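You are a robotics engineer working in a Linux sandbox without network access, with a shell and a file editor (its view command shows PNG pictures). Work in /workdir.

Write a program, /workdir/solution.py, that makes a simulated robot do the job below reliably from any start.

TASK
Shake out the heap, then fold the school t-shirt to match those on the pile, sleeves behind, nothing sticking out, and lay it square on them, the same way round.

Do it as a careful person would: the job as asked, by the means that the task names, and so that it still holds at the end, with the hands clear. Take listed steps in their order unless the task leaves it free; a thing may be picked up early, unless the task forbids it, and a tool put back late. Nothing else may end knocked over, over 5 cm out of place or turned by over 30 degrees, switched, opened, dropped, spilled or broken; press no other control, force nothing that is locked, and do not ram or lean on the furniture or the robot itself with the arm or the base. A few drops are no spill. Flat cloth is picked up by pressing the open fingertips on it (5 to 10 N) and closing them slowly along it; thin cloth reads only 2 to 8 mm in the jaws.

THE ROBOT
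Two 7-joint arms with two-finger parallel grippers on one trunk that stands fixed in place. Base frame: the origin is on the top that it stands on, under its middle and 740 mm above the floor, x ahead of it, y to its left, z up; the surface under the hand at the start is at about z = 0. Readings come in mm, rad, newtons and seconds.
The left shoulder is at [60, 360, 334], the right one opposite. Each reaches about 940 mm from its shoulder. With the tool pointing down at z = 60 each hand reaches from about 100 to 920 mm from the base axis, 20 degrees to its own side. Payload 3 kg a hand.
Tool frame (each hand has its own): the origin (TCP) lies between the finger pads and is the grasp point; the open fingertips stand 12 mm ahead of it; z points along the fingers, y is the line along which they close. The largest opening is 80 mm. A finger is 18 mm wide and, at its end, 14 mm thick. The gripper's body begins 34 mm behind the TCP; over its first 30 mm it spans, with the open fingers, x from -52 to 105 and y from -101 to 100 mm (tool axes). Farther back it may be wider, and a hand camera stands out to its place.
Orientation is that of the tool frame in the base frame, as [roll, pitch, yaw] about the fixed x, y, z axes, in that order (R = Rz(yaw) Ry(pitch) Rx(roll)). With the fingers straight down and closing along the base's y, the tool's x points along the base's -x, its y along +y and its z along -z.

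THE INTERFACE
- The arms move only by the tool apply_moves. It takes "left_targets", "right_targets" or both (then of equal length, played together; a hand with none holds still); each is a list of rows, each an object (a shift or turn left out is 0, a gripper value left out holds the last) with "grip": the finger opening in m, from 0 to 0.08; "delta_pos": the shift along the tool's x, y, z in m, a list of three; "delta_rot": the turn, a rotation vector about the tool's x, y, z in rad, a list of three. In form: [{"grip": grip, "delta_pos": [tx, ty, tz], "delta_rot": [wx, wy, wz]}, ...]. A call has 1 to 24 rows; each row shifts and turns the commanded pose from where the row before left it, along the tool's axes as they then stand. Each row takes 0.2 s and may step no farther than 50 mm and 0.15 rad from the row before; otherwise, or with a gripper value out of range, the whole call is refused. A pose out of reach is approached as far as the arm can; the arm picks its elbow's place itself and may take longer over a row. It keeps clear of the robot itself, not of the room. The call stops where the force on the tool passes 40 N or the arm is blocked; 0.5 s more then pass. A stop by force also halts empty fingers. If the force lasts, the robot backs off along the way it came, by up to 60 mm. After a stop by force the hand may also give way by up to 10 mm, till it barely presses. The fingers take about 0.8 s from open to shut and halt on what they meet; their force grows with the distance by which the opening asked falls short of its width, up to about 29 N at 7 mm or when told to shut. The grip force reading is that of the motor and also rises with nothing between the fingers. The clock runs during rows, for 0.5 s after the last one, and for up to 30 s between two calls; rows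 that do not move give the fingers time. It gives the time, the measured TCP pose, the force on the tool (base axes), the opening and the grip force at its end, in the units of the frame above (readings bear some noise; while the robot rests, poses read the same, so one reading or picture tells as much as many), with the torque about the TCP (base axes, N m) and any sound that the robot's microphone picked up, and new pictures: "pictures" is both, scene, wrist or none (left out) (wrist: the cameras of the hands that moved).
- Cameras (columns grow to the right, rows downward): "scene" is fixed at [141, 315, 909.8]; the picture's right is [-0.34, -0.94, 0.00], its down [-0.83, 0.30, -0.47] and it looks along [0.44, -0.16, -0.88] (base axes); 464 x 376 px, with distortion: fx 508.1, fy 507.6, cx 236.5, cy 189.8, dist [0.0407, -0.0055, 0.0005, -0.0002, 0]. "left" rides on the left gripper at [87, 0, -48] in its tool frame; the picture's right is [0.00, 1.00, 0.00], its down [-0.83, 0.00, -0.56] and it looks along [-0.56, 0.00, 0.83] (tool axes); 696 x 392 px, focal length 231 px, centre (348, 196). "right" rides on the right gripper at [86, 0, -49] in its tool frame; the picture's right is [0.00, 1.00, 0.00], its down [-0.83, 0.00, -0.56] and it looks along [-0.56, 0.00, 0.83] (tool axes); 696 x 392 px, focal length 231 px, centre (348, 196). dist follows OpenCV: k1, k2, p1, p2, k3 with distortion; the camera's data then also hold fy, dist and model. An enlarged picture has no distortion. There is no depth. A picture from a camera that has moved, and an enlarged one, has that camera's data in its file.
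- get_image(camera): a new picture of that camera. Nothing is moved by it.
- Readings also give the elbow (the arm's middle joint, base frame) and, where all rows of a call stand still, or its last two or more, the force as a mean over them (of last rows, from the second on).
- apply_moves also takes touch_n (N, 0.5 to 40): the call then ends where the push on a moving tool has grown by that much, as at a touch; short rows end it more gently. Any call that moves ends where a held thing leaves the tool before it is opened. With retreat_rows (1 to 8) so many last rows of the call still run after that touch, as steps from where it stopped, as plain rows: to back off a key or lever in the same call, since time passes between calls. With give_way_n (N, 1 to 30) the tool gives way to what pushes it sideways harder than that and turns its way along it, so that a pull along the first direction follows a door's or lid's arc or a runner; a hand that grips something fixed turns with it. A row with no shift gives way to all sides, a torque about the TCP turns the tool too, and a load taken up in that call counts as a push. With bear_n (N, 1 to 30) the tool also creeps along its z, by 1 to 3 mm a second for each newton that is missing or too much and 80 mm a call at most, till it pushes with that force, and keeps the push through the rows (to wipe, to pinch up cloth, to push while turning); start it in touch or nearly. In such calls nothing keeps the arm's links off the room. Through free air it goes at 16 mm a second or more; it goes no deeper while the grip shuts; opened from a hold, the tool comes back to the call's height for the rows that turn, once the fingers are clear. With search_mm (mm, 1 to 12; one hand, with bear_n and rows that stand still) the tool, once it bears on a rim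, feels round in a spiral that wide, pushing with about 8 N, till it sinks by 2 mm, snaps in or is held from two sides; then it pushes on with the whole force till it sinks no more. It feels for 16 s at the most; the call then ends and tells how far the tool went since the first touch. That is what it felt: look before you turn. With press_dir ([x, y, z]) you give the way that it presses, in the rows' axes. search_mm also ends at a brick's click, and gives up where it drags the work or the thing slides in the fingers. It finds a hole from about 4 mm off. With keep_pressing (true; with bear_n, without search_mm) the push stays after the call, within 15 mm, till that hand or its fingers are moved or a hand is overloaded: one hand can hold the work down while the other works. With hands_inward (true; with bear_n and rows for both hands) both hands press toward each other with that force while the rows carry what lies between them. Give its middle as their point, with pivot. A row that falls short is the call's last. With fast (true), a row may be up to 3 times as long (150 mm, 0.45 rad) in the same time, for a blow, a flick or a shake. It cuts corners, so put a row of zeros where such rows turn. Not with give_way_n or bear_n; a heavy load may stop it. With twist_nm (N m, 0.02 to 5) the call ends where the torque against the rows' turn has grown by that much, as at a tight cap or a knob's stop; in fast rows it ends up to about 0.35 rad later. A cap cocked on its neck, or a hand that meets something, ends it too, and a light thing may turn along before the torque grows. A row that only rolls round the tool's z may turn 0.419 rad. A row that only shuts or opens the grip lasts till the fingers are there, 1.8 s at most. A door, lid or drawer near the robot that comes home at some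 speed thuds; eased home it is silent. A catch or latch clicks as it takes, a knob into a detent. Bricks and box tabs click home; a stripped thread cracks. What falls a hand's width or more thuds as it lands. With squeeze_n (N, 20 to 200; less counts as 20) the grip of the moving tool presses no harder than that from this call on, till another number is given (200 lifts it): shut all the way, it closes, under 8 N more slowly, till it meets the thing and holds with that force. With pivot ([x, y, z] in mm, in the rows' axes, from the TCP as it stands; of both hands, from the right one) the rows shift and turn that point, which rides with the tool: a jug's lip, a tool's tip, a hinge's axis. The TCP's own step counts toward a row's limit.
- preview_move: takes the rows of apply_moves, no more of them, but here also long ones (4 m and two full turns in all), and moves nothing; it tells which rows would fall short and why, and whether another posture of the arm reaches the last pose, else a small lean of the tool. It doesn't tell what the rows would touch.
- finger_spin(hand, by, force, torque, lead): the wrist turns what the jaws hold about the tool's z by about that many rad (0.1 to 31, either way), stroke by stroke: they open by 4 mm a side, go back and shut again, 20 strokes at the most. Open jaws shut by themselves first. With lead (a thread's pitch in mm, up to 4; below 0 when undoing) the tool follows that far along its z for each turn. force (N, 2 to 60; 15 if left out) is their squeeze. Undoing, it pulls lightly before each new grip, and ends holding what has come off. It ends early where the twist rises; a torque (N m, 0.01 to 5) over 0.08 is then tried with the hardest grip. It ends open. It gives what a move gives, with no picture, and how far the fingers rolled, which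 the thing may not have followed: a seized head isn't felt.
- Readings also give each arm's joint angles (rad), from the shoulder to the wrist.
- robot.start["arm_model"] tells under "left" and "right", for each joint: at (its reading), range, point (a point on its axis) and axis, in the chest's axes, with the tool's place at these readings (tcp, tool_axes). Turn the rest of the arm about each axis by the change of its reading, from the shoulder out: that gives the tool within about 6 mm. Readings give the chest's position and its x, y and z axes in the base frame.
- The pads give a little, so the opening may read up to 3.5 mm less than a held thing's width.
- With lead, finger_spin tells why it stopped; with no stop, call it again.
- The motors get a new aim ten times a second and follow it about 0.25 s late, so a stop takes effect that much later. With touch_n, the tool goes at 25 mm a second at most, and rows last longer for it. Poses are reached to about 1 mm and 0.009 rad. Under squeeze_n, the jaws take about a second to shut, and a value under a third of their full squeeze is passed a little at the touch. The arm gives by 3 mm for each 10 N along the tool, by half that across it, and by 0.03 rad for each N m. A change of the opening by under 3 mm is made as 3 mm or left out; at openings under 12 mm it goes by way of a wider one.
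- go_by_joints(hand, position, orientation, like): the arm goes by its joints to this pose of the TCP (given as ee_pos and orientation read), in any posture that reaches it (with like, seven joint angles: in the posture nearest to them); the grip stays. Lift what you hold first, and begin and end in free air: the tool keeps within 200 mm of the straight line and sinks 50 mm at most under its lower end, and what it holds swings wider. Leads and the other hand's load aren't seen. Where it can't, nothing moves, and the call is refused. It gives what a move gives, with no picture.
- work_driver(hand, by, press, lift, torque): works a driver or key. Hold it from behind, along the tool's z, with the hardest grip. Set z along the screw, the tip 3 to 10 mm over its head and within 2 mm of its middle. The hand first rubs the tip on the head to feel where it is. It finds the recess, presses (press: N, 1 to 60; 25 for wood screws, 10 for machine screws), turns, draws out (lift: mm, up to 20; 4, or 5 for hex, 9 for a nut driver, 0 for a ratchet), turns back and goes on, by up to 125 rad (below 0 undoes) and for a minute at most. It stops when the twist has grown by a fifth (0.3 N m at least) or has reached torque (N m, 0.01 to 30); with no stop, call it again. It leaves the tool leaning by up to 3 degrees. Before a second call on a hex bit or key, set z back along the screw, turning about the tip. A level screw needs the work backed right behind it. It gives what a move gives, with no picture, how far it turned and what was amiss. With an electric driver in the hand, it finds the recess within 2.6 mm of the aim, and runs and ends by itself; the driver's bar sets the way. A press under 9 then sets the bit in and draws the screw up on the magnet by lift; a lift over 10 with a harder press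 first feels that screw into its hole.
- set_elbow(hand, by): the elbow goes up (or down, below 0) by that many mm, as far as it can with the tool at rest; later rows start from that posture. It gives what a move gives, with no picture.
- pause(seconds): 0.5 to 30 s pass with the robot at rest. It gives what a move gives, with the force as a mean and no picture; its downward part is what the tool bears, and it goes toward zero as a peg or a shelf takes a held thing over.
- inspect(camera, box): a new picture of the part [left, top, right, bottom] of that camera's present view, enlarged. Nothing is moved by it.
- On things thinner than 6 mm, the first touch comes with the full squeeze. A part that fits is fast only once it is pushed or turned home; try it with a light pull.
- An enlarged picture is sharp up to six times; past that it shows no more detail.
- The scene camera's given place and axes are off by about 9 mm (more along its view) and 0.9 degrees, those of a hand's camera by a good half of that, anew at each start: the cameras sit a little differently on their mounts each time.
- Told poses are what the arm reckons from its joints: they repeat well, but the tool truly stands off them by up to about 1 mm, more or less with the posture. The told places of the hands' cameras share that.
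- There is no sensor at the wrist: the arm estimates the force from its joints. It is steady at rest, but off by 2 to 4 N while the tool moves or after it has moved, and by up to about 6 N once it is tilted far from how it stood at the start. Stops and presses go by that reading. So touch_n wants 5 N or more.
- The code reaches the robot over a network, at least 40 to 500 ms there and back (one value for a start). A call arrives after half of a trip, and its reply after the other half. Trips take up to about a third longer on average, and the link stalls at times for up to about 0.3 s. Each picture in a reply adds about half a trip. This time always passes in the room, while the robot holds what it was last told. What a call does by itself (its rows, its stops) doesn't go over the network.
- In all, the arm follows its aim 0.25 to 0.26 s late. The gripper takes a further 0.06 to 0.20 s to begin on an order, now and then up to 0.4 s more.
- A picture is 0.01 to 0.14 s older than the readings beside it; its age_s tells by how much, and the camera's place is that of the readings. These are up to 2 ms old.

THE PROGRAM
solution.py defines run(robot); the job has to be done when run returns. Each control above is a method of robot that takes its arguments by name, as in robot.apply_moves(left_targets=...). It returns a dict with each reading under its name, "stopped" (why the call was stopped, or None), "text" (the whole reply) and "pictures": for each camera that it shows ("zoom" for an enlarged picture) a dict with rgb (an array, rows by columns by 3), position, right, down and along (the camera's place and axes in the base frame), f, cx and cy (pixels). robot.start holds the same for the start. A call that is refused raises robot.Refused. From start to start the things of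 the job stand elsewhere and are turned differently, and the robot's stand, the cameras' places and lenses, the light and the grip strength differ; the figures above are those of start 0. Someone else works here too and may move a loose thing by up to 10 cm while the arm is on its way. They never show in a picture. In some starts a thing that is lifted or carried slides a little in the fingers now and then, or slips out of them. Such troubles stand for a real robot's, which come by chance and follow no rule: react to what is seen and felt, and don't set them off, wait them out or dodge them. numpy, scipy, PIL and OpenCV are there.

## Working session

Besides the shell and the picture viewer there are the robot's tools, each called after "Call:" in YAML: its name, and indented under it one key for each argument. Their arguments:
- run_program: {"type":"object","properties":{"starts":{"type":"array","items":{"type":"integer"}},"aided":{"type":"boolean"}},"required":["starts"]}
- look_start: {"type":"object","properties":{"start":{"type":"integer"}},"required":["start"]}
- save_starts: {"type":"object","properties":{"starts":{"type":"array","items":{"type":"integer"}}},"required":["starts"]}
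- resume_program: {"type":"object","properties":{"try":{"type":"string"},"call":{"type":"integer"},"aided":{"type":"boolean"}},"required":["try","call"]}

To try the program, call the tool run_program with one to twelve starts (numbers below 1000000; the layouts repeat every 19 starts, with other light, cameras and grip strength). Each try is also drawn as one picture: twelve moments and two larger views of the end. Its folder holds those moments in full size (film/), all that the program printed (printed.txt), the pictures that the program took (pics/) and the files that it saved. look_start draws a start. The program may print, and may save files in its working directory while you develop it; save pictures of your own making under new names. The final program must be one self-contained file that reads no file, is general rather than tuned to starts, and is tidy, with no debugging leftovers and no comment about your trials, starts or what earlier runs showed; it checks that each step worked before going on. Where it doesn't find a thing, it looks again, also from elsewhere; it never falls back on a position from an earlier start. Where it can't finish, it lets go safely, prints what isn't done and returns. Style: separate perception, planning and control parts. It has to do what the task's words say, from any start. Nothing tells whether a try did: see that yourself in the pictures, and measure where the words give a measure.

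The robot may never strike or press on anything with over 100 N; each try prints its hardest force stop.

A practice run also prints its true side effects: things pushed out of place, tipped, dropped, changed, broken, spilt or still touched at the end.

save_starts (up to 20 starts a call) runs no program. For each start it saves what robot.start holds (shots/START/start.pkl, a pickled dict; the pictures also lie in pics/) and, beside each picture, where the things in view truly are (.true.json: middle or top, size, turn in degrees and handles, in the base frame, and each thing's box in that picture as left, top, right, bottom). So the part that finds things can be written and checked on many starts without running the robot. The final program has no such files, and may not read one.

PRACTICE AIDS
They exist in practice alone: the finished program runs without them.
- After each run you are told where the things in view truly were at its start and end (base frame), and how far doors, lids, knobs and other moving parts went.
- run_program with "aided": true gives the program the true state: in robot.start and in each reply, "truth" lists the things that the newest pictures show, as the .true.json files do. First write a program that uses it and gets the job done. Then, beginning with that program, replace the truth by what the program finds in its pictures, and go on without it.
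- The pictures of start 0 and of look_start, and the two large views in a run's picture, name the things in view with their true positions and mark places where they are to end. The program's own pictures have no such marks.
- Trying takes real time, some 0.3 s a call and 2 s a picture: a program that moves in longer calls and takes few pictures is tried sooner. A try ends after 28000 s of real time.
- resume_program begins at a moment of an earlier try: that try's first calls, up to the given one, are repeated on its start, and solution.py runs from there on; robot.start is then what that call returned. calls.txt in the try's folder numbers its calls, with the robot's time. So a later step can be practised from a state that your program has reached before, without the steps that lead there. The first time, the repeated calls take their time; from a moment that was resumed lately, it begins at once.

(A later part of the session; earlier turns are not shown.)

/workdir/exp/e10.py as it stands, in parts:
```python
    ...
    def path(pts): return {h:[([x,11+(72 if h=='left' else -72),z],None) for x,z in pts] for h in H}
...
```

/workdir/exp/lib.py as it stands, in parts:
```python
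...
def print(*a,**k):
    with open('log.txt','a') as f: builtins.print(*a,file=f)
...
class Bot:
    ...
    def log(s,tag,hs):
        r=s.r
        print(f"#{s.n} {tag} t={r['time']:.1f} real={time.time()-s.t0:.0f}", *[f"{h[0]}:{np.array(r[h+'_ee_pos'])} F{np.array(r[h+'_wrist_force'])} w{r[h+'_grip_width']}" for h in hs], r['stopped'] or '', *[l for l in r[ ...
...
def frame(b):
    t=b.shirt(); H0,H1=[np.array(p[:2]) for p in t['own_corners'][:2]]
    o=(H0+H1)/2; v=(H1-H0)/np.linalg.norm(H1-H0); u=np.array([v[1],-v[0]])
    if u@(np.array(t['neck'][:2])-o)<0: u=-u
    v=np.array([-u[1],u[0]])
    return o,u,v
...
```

View /workdir/tmp/m.png

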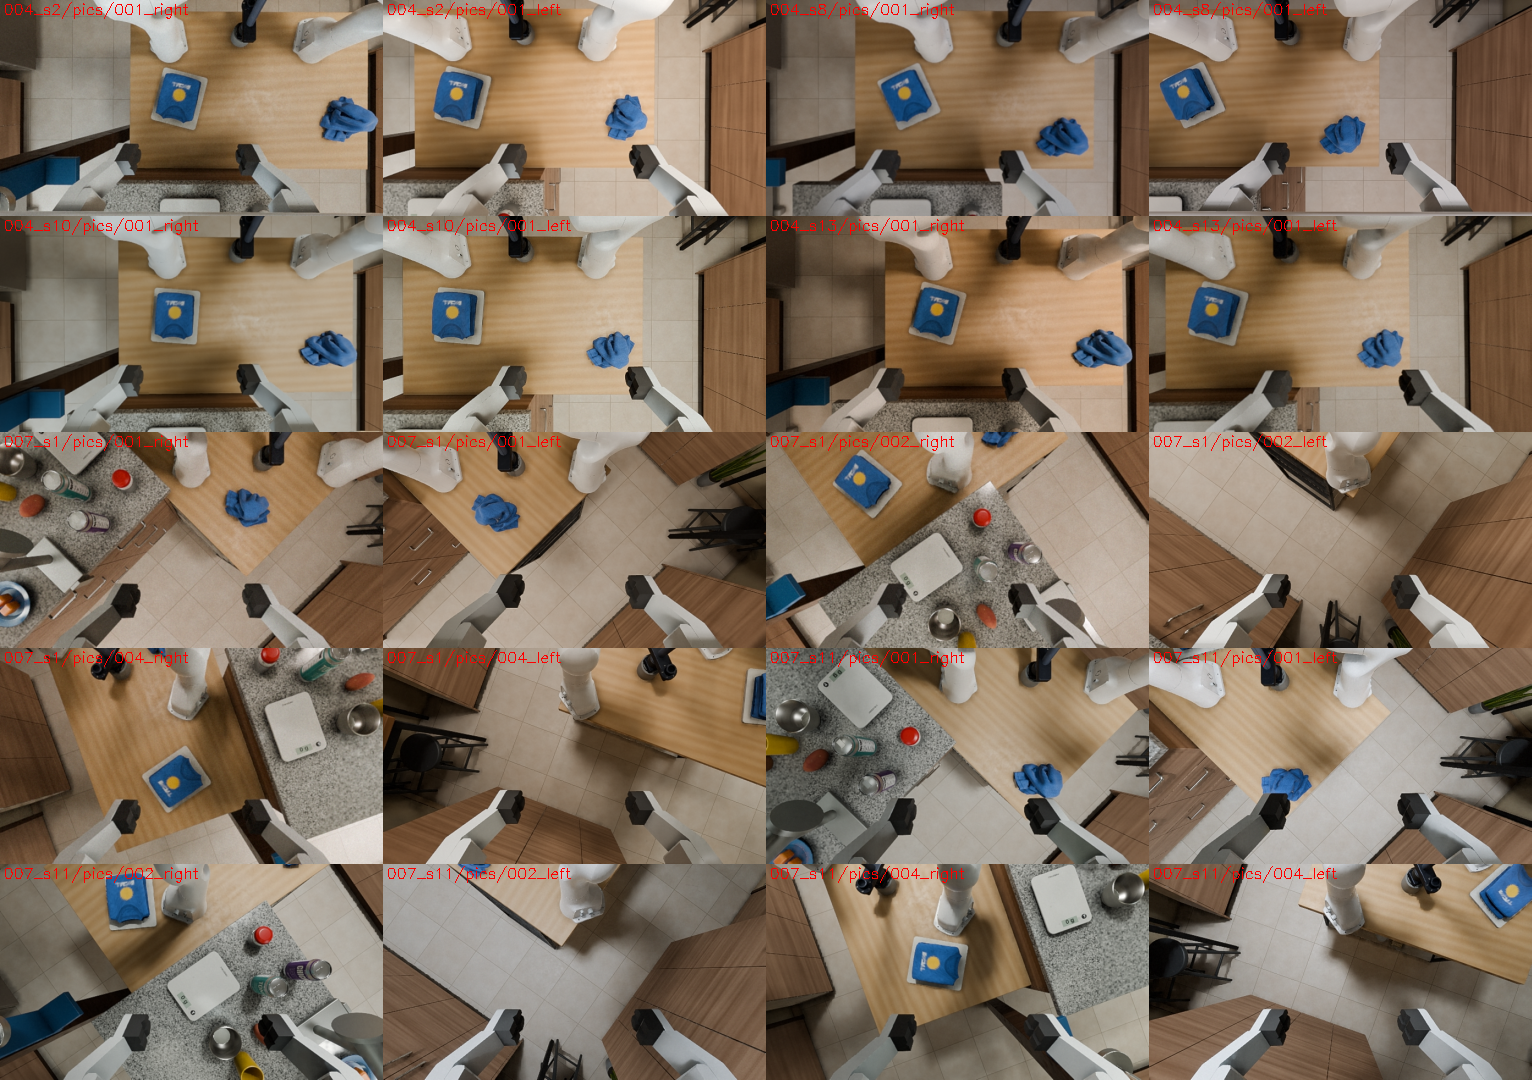

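```bash
mkdir -p /workdir/src /workdir/dev; cd /workdir; cat runs/004_start2/pics/001_left.json; cat > tmp/t.py <<'EOF'
import cv2,json,glob,numpy as np,sys
sys.path.insert(0,'exp')
from lib import ortho
def load(f):
    d=json.load(open(f[:-4]+'.json')); p={k:np.array(v) for k,v in d.items() if k in('position','right','down','along','f','cx','cy')}; p['rgb']=cv2.imread(f)[...,::-1]; return p
out=[]
for f in ['runs/004_start2/pics/001_left.png','runs/004_start8/pics/001_right.png','runs/004_start10/pics/001_right.png','runs/004_start13/pics/001_right.png','runs/007_start1/pics/001_right.png','runs/007_start11/pics/001_left.png','runs/004_start5/pics/001_left.png','runs/004_start17/pics/001_right.png']:
    p=load(f); im=cv2.GaussianBlur(p['rgb'].astype('f4'),(0,0),1.5); L=np.log(im+4)
    a=L[...,1]-L[...,2]; b=L[...,0]-L[...,1]
    t=np.clip((a-0.8*b)*600+60,0,255).astype('u1')
    out.append(cv2.resize(cv2.applyColorMap(t,cv2.COLORMAP_JET),None,fx=.55,fy=.55))
cv2.imwrite('tmp/m.png',np.vstack([np.hstack(out[:4]),np.hstack(out[4:])]))
EOF
python3 tmp/t.py; ls runs/*/pics/*zoom* | head -3; python3 -c "
import cv2,glob
for f in glob.glob('/workdir/runs/*/pics/*zoom*.png')[:3]: print(f,cv2.imread(f).shape, open(f[:-4]+'.json').read())"
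```

```text
{"position": [355.1, 252.0, 639.2], "right": [0.0032, 1.0, 0.0005], "down": [1.0, -0.0032, 0.0007], "along": [0.0007, 0.0005, -1.0], "f": 230.8, "cx": 348.0, "cy": 196.0, "age_s": 0.021}runs/003_start0/pics/004_zoom.json
runs/003_start0/pics/004_zoom.png
runs/003_start0/pics/005_zoom.json
/workdir/runs/003_start0/pics/004_zoom.png (392, 696, 3) {"position": [308.2, -350.1, 336.9], "right": [0.0022, 1.0, 0.0001], "down": [1.0, -0.0022, -0.0003], "along": [-0.0003, 0.0001, -1.0], "f": 452.4, "cx": 344.1, "cy": 188.2, "age_s": 0.115}
/workdir/runs/003_start0/pics/005_zoom.png (392, 696, 3) {"position": [308.2, -350.1, 337.0], "right": [0.0023, 1.0, 0.0001], "down": [1.0, -0.0023, -0.0003], "along": [-0.0003, 0.0001, -1.0], "f": 230.8, "cx": 348.0, "cy": 196.0, "age_s": 0.11}
/workdir/runs/003_start0/pics/006_zoom.png (380, 464, 3) {"position": [141.0, 315.0, 909.8], "right": [-0.3394, -0.9406, 0.0], "down": [-0.8319, 0.3002, -0.4667], "along": [0.439, -0.1584, -0.8844], "f": 512.2, "cx": 236.3, "cy": 191.9, "age_s": 0.121}
```

View /workdir/tmp/m.png

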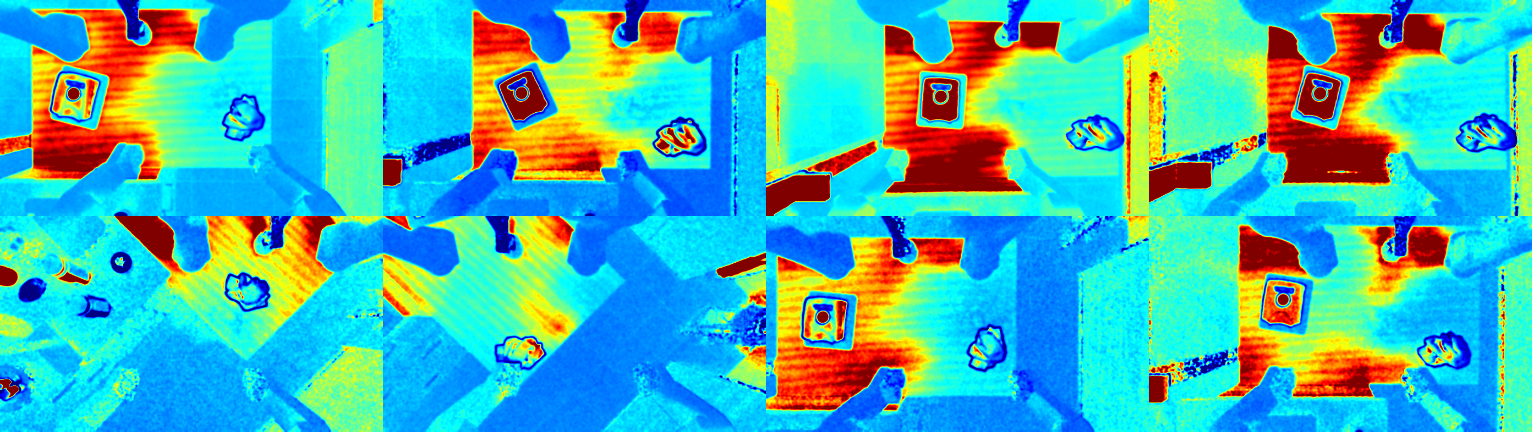

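```bash
cd /workdir; cat > src/a_base.py <<'EOF'
"""Shake out a t-shirt, fold it like those on the pile and lay it on them.

Lengths are in mm and angles in rad, in the robot's base frame. The file has
five parts: geometry, perception, planning, control and the job itself.
"""
import itertools
from dataclasses import dataclass, field

import cv2
import numpy as np
from scipy import ndimage, optimize, signal
from scipy.spatial.transform import Rotation

HANDS = ("left", "right")


class Trouble(Exception):
    """A step did not work; the job looks again and goes on from what it sees."""


# ------------------------------------------------------------------ geometry

def unit(angle):
    return np.stack([np.cos(angle), np.sin(angle)], -1)


def heading(vector):
    vector = np.asarray(vector)
    return np.arctan2(vector[..., 1], vector[..., 0])


def wrap(angle, about=0.0, period=2 * np.pi):
    return (angle - about + period / 2) % period - period / 2 + about


def norm(vector):
    return np.linalg.norm(vector, axis=-1)


@dataclass
class Frame:
    """A place and a heading on the table; local points are (ahead, left)."""
    origin: np.ndarray
    angle: float

    @property
    def axes(self):
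        return unit(self.angle + np.array([0, np.pi / 2]))

    def world(self, points):
        return self.origin + np.asarray(points, float) @ self.axes

    def local(self, points):
        return (np.asarray(points, float) - self.origin) @ self.axes.T


@dataclass
class Box:
    """A rectangle on the table, centred on its frame."""
    frame: Frame
    size: np.ndarray

    def corners(self):
        return self.frame.world(np.array([[1, 1], [-1, 1], [-1, -1], [1, -1]]) * self.size / 2)

    def distance(self, points):
        """Distance from the outline, below zero inside."""
        over = np.abs(self.frame.local(points)) - self.size / 2
        return norm(np.maximum(over, 0)) + np.minimum(over.max(-1), 0)

    def grown(self, by):
        return Box(self.frame, self.size + 2 * by)

    @staticmethod
    def between(frame, low, high):
        low, high = np.asarray(low, float), np.asarray(high, float)
        return Box(Frame(frame.world((low + high) / 2), frame.angle), high - low)
EOF
cat > src/b_see.py <<'EOF'


# ---------------------------------------------------------------- perception

@dataclass
class Map:
    """A square top view of a level plane; rows run ahead, columns to the left."""
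    frame: Frame
    half: float
    step: float = 1.0

    def points(self):
        ticks = np.arange(-self.half, self.half + self.step / 2, self.step)
        return self.frame.world(np.stack(np.meshgrid(ticks, ticks, indexing="ij"), -1))

    def world(self, cells):
        return self.frame.world(np.asarray(cells) * self.step - self.half)

    def cells(self, points):
        return (self.frame.local(points) + self.half) / self.step

    def read(self, image, points):
        cells = np.moveaxis(self.cells(points), -1, 0)
        return ndimage.map_coordinates(image.astype(np.float32), cells, order=1)

    def draw(self, picture, z=0.0):
        """The picture laid out on the plane at height z, and where it covers it."""
        column, row, seen = project(picture, self.points(), z)
        rgb = cv2.remap(np.ascontiguousarray(picture["rgb"]), column.astype(np.float32),
                        row.astype(np.float32), cv2.INTER_CUBIC, borderMode=cv2.BORDER_REPLICATE)
        return rgb.astype(np.float32), seen


def project(picture, points, z):
    """Column and row of table points at height z, and whether they are in view."""
    rays = np.concatenate([points, np.full_like(points[..., :1], z)], -1) - picture["position"]
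    depth = np.maximum(rays @ picture["along"], 1.0)
    column = picture["cx"] + picture["f"] * (rays @ picture["right"]) / depth
    row = picture["cy"] + picture["f"] * (rays @ picture["down"]) / depth
    rows, columns = picture["rgb"].shape[:2]
    return column, row, (column > 1) & (column < columns - 2) & (row > 1) & (row < rows - 2)


def log_colour(rgb, blur):
    return np.log(cv2.GaussianBlur(rgb, (0, 0), blur) + 6)


def is_blue(rgb, blur=1.0):
    colour = log_colour(rgb, blur)
    return colour[..., 2] - colour[..., 0] > 0.28


def is_wood(rgb):
    colour = log_colour(rgb, 0.7)
    return colour[..., 0] - colour[..., 2] > 0.3


def table_edge_lengths(pictures, plan):
    """For each row of the map, how long an edge of the wood runs along it in every picture."""
    votes = np.full(plan.points().shape[:2], np.inf)
    for picture in pictures:
        rgb, seen = plan.draw(picture)
        colour = log_colour(rgb, 0.7)
        step = norm(np.roll(colour, -2, 0) - np.roll(colour, 2, 0))
        clear = ~ndimage.binary_dilation(is_blue(rgb) & seen, iterations=int(60 / plan.step))
        counts = np.roll(is_wood(rgb) & seen, 4, 0) & np.roll(seen, -2, 0) & clear
        votes = np.where(counts, np.minimum(votes, np.clip(step * 8 - 0.8, 0, 1)), votes)
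    known = np.isfinite(votes)
    return np.where(known, votes, 0), known


def find_table(pictures, inside):
    """The table top: the first long straight edge on each side of a point on it."""
    def lengths(angle, step):
        plan = Map(Frame(inside, angle), 1000, step)
        votes, known = table_edge_lengths(pictures, plan)
        middle = len(votes) // 2
        band = slice(middle - int(500 / step), middle + int(500 / step))
        return votes[middle:, band].sum(1) * step, known[middle:, band].sum(1) * step

    def sharpness(angle):
        return sum((lengths(angle + k * np.pi / 2, 10)[0] ** 3).sum() for k in range(4))

    angle = max(np.radians(np.arange(-45, 45, 3)), key=sharpness)
    angle = max(angle + np.radians(np.arange(-2, 2.1, 0.5)), key=sharpness)
    reach = []
    for k in range(4):
        edge, known = lengths(angle + k * np.pi / 2, 4)
        ends = np.flatnonzero((edge > np.maximum(0.5 * known, 160)) | (known < 80))
        first = ends[0] if len(ends) else len(edge) - 1
        reach.append(4.0 * first + 6)
    return Box.between(Frame(inside, angle), [-reach[2], -reach[3]], reach[:2])
EOF
cat > dev/util.py <<'EOF'
import cv2,json,glob,numpy as np,sys,os,pickle,time
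np.set_printoptions(precision=1, suppress=True, linewidth=170)
def load(f):
    d=json.load(open(f[:-4]+'.json')); p={k:np.array(v) for k,v in d.items() if k in('position','right','down','along','f','cx','cy')}; p['rgb']=cv2.imread(f)[...,::-1]; return p
def source(): return ''.join(open(f).read() for f in sorted(glob.glob('/workdir/src/*.py')))
def show(rgb): return np.ascontiguousarray(np.clip(rgb,0,255).astype('u1')[::-1,::-1,::-1])
def px(plan,pts):
    c=plan.cells(pts); n=2*plan.half/plan.step
    return np.round(n-c[...,::-1]).astype(np.int32)
def sheet(ims,cols,scale=1,f='/workdir/tmp/m.png'):
    ims=[cv2.resize(i,None,fx=scale,fy=scale,interpolation=cv2.INTER_AREA) for i in ims]
    h=max(i.shape[0] for i in ims); w=max(i.shape[1] for i in ims); out=[]
    for i in ims:
        c=np.zeros((h,w,3),np.uint8); c[:i.shape[0],:i.shape[1]]=i; out.append(c)
    while len(out)%cols: out.append(out[0]*0)
    cv2.imwrite(f,np.vstack([np.hstack(out[i:i+cols]) for i in range(0,len(out),cols)]))
EOF
cat > tmp/t.py <<'EOF'
exec(open('/workdir/dev/util.py').read()); exec(source())
out=[]
for d in sorted(glob.glob('runs/004_*')+glob.glob('runs/007_*')):
    ps=[load(f'{d}/pics/001_{h}.png') for h in HANDS]
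    t0=time.time(); t=find_table(ps,np.array([200.,0])); print(d,t.size,np.degrees(t.frame.angle),t.corners().tolist()[0],round(time.time()-t0,1))
    m=Map(Frame(np.array([200.,-100]),0),900,6); im=show(m.draw(ps[1])[0]); cv2.polylines(im,[px(m,t.corners())],True,(0,0,255),1); out.append(im)
sheet(out,6,0.85)
EOF
python3 tmp/t.py
```

```text
runs/004_start1 [788. 344.] 0.0 [602.0, 282.0] 2.4
runs/004_start10 [ 640. 1016.] 0.0 [706.0, 402.0] 1.8
runs/004_start11 [ 784. 1656.] 10.5 [357.6062014739967, 1048.2749091993655] 1.8
runs/004_start13 [ 616. 1220.] 0.0 [670.0, 598.0] 1.8
runs/004_start17 [ 568. 1160.] 0.0 [654.0, 410.0] 1.9
runs/004_start2 [ 612. 1232.] -0.5 [655.8994564467746, 674.0472428632398] 1.9
runs/004_start3 [ 572. 1240.] -1.5000000000000002 [675.4863179983117, 661.7799947085197] 2.0
runs/004_start5 [ 656. 1228.] 0.0 [714.0, 574.0] 2.0
runs/004_start8 [ 572. 1232.] -0.5 [654.0843370631128, 466.0551628658922] 2.1Traceback (most recent call last):
  File "/workdir/tmp/t.py", line 4, in <module>
    ps=[load(f'{d}/pics/001_{h}.png') for h in HANDS]
        ~~~~^^^^^^^^^^^^^^^^^^^^^^^^^
  File "<string>", line 4, in load
FileNotFoundError: [Errno 2] No such file or directory: 'runs/007_start0/pics/001_left.json'
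```

View /workdir/tmp/m.png

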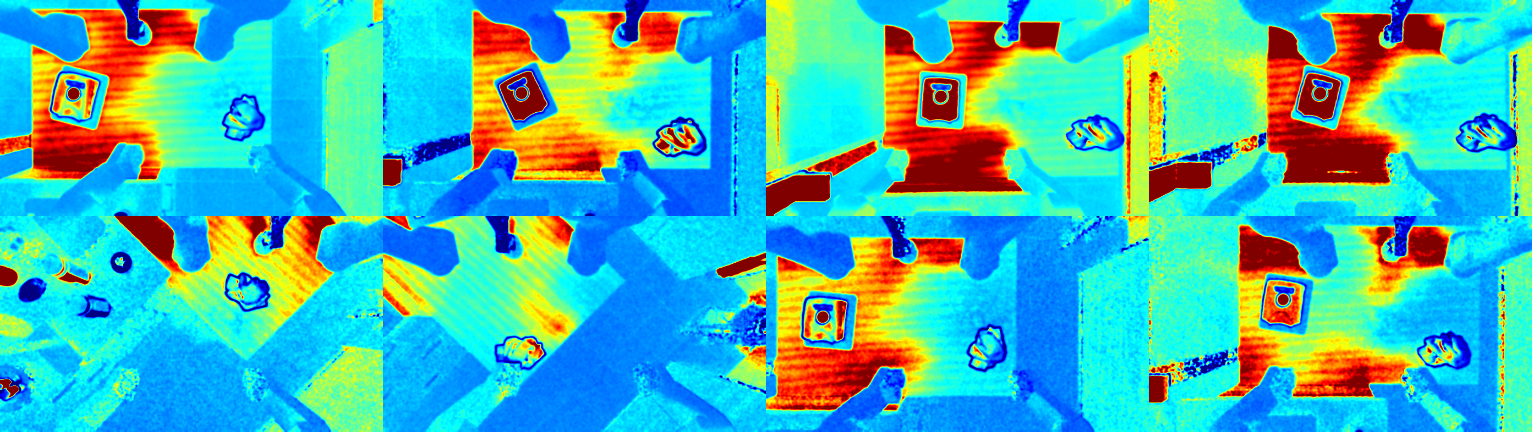

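```bash
cd /workdir; python3 - <<'EOF'
s=open('src/b_see.py').read()
i=s.index('def is_wood')
s=s[:i]+'''def room_angle(pictures, centre):
    """The heading, up to quarter turns, that most straight lines around a point share."""
    plan = Map(Frame(centre, 0.0), 700, 4)
    weight = np.zeros(180)
    for picture in pictures:
        rgb, seen = plan.draw(picture)
        grey = log_colour(rgb, 1.5).mean(-1)
        slope = np.stack(np.gradient(grey), -1)[ndimage.binary_erosion(seen, iterations=5)]
        bins = np.round(heading(slope) / (np.pi / 2) * 180).astype(int) % 180
        weight += np.bincount(bins, np.minimum(norm(slope), 0.04), 180)
    return wrap(ndimage.gaussian_filter1d(weight, 2, mode="wrap").argmax() * np.pi / 360, 0, np.pi / 2)


def edge_profile(pictures, frame, step=4):
    """Going ahead in a frame: how much of each crossing line is an edge in all pictures,
    and how much of it is seen to lie beside wood at all."""
    plan = Map(frame, 1100, step)
    votes = np.full(plan.points().shape[:2], np.inf)
    for picture in pictures:
        rgb, seen = plan.draw(picture)
        colour = log_colour(rgb, 0.8)
        warmth = colour[..., 0] - colour[..., 2]
        change = np.roll(colour, 2, 0) - np.roll(colour, -2, 0)
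        edge = np.maximum(np.abs(change.mean(-1)) * 4, (change[..., 0] - change[..., 2]) * 10) - 0.4
        edge = ndimage.maximum_filter1d(np.clip(edge, 0, 1), 3, 0)
        clear = ~ndimage.binary_dilation(is_blue(rgb) & seen, iterations=45 // step)
        counts = np.roll((warmth > 0.3) & seen, 4, 0) & np.roll(seen, -2, 0) & clear
        votes = np.where(counts, np.minimum(votes, edge), votes)
    middle = len(votes) // 2
    votes = votes[middle:, middle - 500 // step:middle + 500 // step]
    known = np.isfinite(votes)
    return np.where(known, votes, 0).sum(1) * step, known.sum(1) * step


def find_table(pictures, inside):
    """The table top: the first long straight edge on each side of a point on it."""
    frame = Frame(inside, room_angle(pictures, inside))
    reach = []
    for k in range(4):
        edge, known = edge_profile(pictures, Frame(inside, frame.angle + k * np.pi / 2))
        first = np.argmax((edge > 230) | (known < 80))
        reach.append(4.0 * (first + edge[first:first + 6].argmax()))
    return Box.between(frame, [-reach[2], -reach[3]], reach[:2])
'''
open('src/b_see.py','w').write(s)
s=open('tmp/t.py').read().replace("glob.glob('runs/007_*')","['runs/007_start1','runs/007_start11']")
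s+='''
    '''
open('tmp/t.py','w').write(s)
EOF
python3 tmp/t.py
```

```text
runs/004_start1 [484. 952.] -45.0 [519.6122650963196, -25.455844122715718] 0.4
runs/004_start10 [ 620. 1216.] 0.5000000000000007 [710.6746187181011, 612.4797415401771] 0.3
runs/004_start11 [1344.  860.] -45.0 [480.01428534987286, -240.41630560342617] 0.3
runs/004_start13 [528.  12.] 0.5000000000000007 [615.9841599946952, 3.6302387673235614] 0.3
runs/004_start17 [ 548. 1164.] 0.0 [664.0, 408.0] 0.4
runs/004_start2 [532.   0.] -0.9999999999999887 [651.9311582106889, -7.888487709652058] 0.3
runs/004_start3 [616. 660.] -0.9999999999999887 [675.3082995496743, 643.8027806550676] 0.3
runs/004_start5 [588. 808.] 0.5000000000000007 [707.2332692977404, 548.4472723220767] 0.3
runs/004_start8 [ 532. 1212.] -0.49999999999999434 [659.8572186785402, 440.00379365323363] 0.3
runs/007_start1 [560. 940.] -45.0 [576.1808075912434, -82.0243866176395] 0.3
runs/007_start11 [ 112. 1108.] -44.50000000000001 [466.69107360986465, 231.43869870187604] 0.4
```

View /workdir/tmp/m.png

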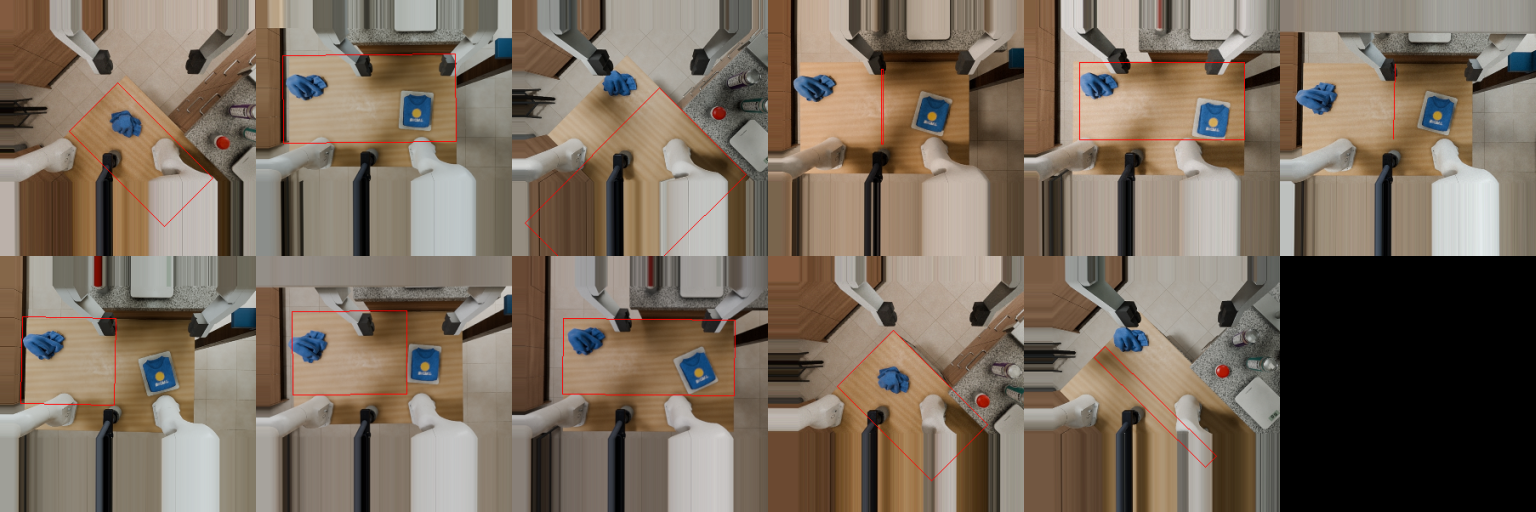

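```bash
cd /workdir; python3 - <<'EOF'
s=open('src/b_see.py').read()
i=s.index('def edge_profile')
s=s[:i]+'''def table_region(picture, plan):
    """The smooth, warm-coloured stretch that surrounds the robot's foot."""
    colour = log_colour(picture["rgb"].astype(np.float32), 1.3)
    warmth = colour[..., 0] - colour[..., 2]
    slope = sum(np.hypot(*np.gradient(c)) for c in (colour.mean(-1), 2 * warmth))
    smooth = ndimage.binary_opening((slope < 0.028) & (warmth > 0.25), np.ones((5, 5)))
    column, row, seen = project(picture, plan.points(), 0.0)
    labels = ndimage.map_coordinates(ndimage.label(smooth)[0], [row, column], order=0) * seen
    near = labels[(norm(plan.points()) < 300) & (labels > 0)]
    return labels == np.bincount(near).argmax() if len(near) else np.zeros_like(seen)


def find_table(pictures):
    """The table top, as far as the pictures show it."""
    plan = Map(Frame(np.zeros(2), 0.0), 1200, 5)
    region = np.any([table_region(picture, plan) for picture in pictures], 0)
    if region.sum() * plan.step ** 2 < 1e5:
        return None
    points = plan.points()[region]
    frame = Frame(np.zeros(2), room_angle(pictures, points.mean(0)))
    low, high = np.percentile(frame.local(points), [0.2, 99.8], 0)
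    return Box.between(frame, low, high).grown(8)
'''
open('src/b_see.py','w').write(s)
EOF
cat > tmp/t.py <<'EOF'
exec(open('/workdir/dev/util.py').read()); exec(source())
out=[]
for d in sorted(glob.glob('runs/004_*')+['runs/007_start1','runs/007_start11']):
    ps=[load(f) for f in sorted(glob.glob(f'{d}/pics/00[1-4]_[lr]*.png'))]
    t0=time.time(); t=find_table(ps); print(d,t.size,np.degrees(t.frame.angle),t.corners().round().tolist()[0],round(time.time()-t0,1))
    m=Map(Frame(np.array([100.,-100]),0),950,6); im=show(m.draw(ps[1])[0]); 
    for p,c in zip(ps,itertools.cycle((0,1))): im[...,c][table_region(p,m)[::-1,::-1]]=255
    cv2.polylines(im,[px(m,t.corners())],True,(0,0,255),1); out.append(im)
sheet(out,6,0.8)
EOF
python3 tmp/t.py
```

```text
Traceback (most recent call last):
  File "/workdir/tmp/t.py", line 5, in <module>
    t0=time.time(); t=find_table(ps); print(d,t.size,np.degrees(t.frame.angle),t.corners().round().tolist()[0],round(time.time()-t0,1))
                                              ^^^^^^
AttributeError: 'NoneType' object has no attribute 'size'
```

View /workdir/tmp/m.png

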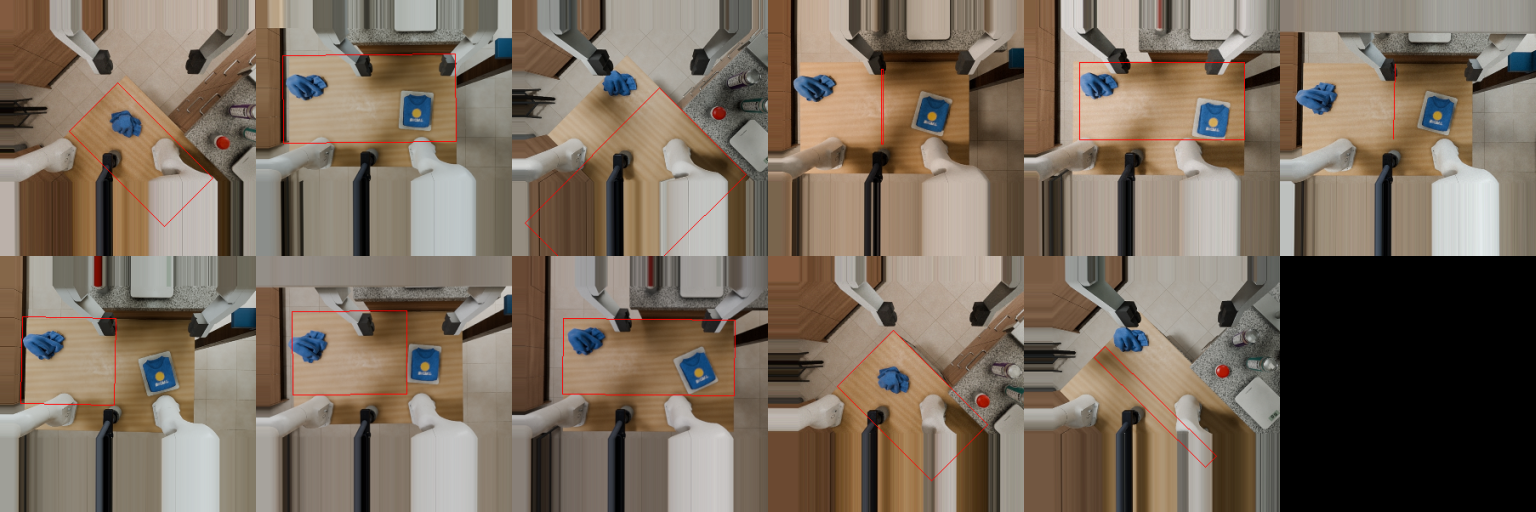

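```bash
cd /workdir; cat > tmp/t2.py <<'EOF'
exec(open('/workdir/dev/util.py').read()); exec(source())
out=[]
for f in ['runs/004_start1/pics/001_left.png','runs/004_start8/pics/001_right.png','runs/004_start10/pics/001_right.png','runs/004_start13/pics/001_right.png','runs/007_start11/pics/001_left.png','runs/004_start5/pics/001_left.png']:
    p=load(f); colour = log_colour(p["rgb"].astype(np.float32), 1.3)
    warmth = colour[..., 0] - colour[..., 2]
    a,b=[np.hypot(*np.gradient(c)) for c in (colour.mean(-1), warmth)]
    out.append(np.clip(np.dstack([(warmth>0.25)*80,a*4000,b*8000]),0,255).astype('u1'))
sheet(out,3,0.7)
EOF
python3 tmp/t2.py
```

```text
(no output)
```

View /workdir/tmp/m.png

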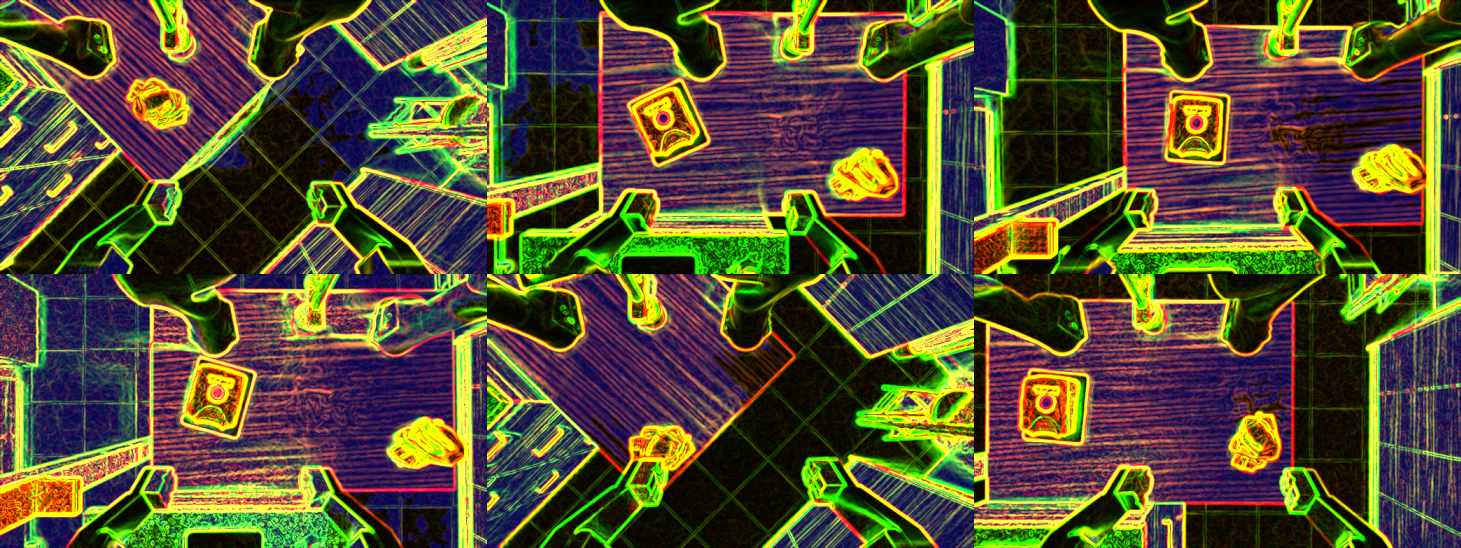

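```bash
cd /workdir; python3 - <<'EOF'
s=open('src/b_see.py').read()
s=s.replace('''    slope = sum(np.hypot(*np.gradient(c)) for c in (colour.mean(-1), 2 * warmth))
    smooth = ndimage.binary_opening((slope < 0.028) & (warmth > 0.25), np.ones((5, 5)))
''','''    grey = np.percentile(warmth[warmth > -0.2], 20)
    slope = np.hypot(*np.gradient(colour[..., 0]))
    smooth = ndimage.binary_opening((slope < 0.035) & (warmth > grey + 0.25), np.ones((5, 5)))
''')
open('src/b_see.py','w').write(s)
EOF
rm tmp/m.png; python3 tmp/t.py
```

```text
runs/004_start1 [ 853.9 1016.6] -45.0 [579.0, -83.0] 0.1
runs/004_start10 [798.9 885. ] 0.5000000000000007 [707.0, 270.0] 0.1
runs/004_start11 [ 808.  1207.5] -45.0 [721.0, -15.0] 0.1
runs/004_start13 [809.8 931.6] 0.5000000000000007 [666.0, 308.0] 0.1
runs/004_start17 [ 801.4 1066.8] 0.5000000000000007 [660.0, 315.0] 0.1
runs/004_start2 [ 806.  1202.2] -0.9999999999999887 [666.0, 635.0] 0.1
runs/004_start3 [ 808.9 1180.5] -0.49999999999999434 [668.0, 604.0] 0.1
runs/004_start5 [796. 951.] 0.0 [713.0, 288.0] 0.1
runs/004_start8 [ 806. 1201.] 0.0 [663.0, 433.0] 0.1
runs/007_start1 [1210.4  803.5] 44.50000000000001 [16.0, 485.0] 0.3
runs/007_start11 [ 942.3 1317.1] -45.0 [719.0, -17.0] 0.3
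```

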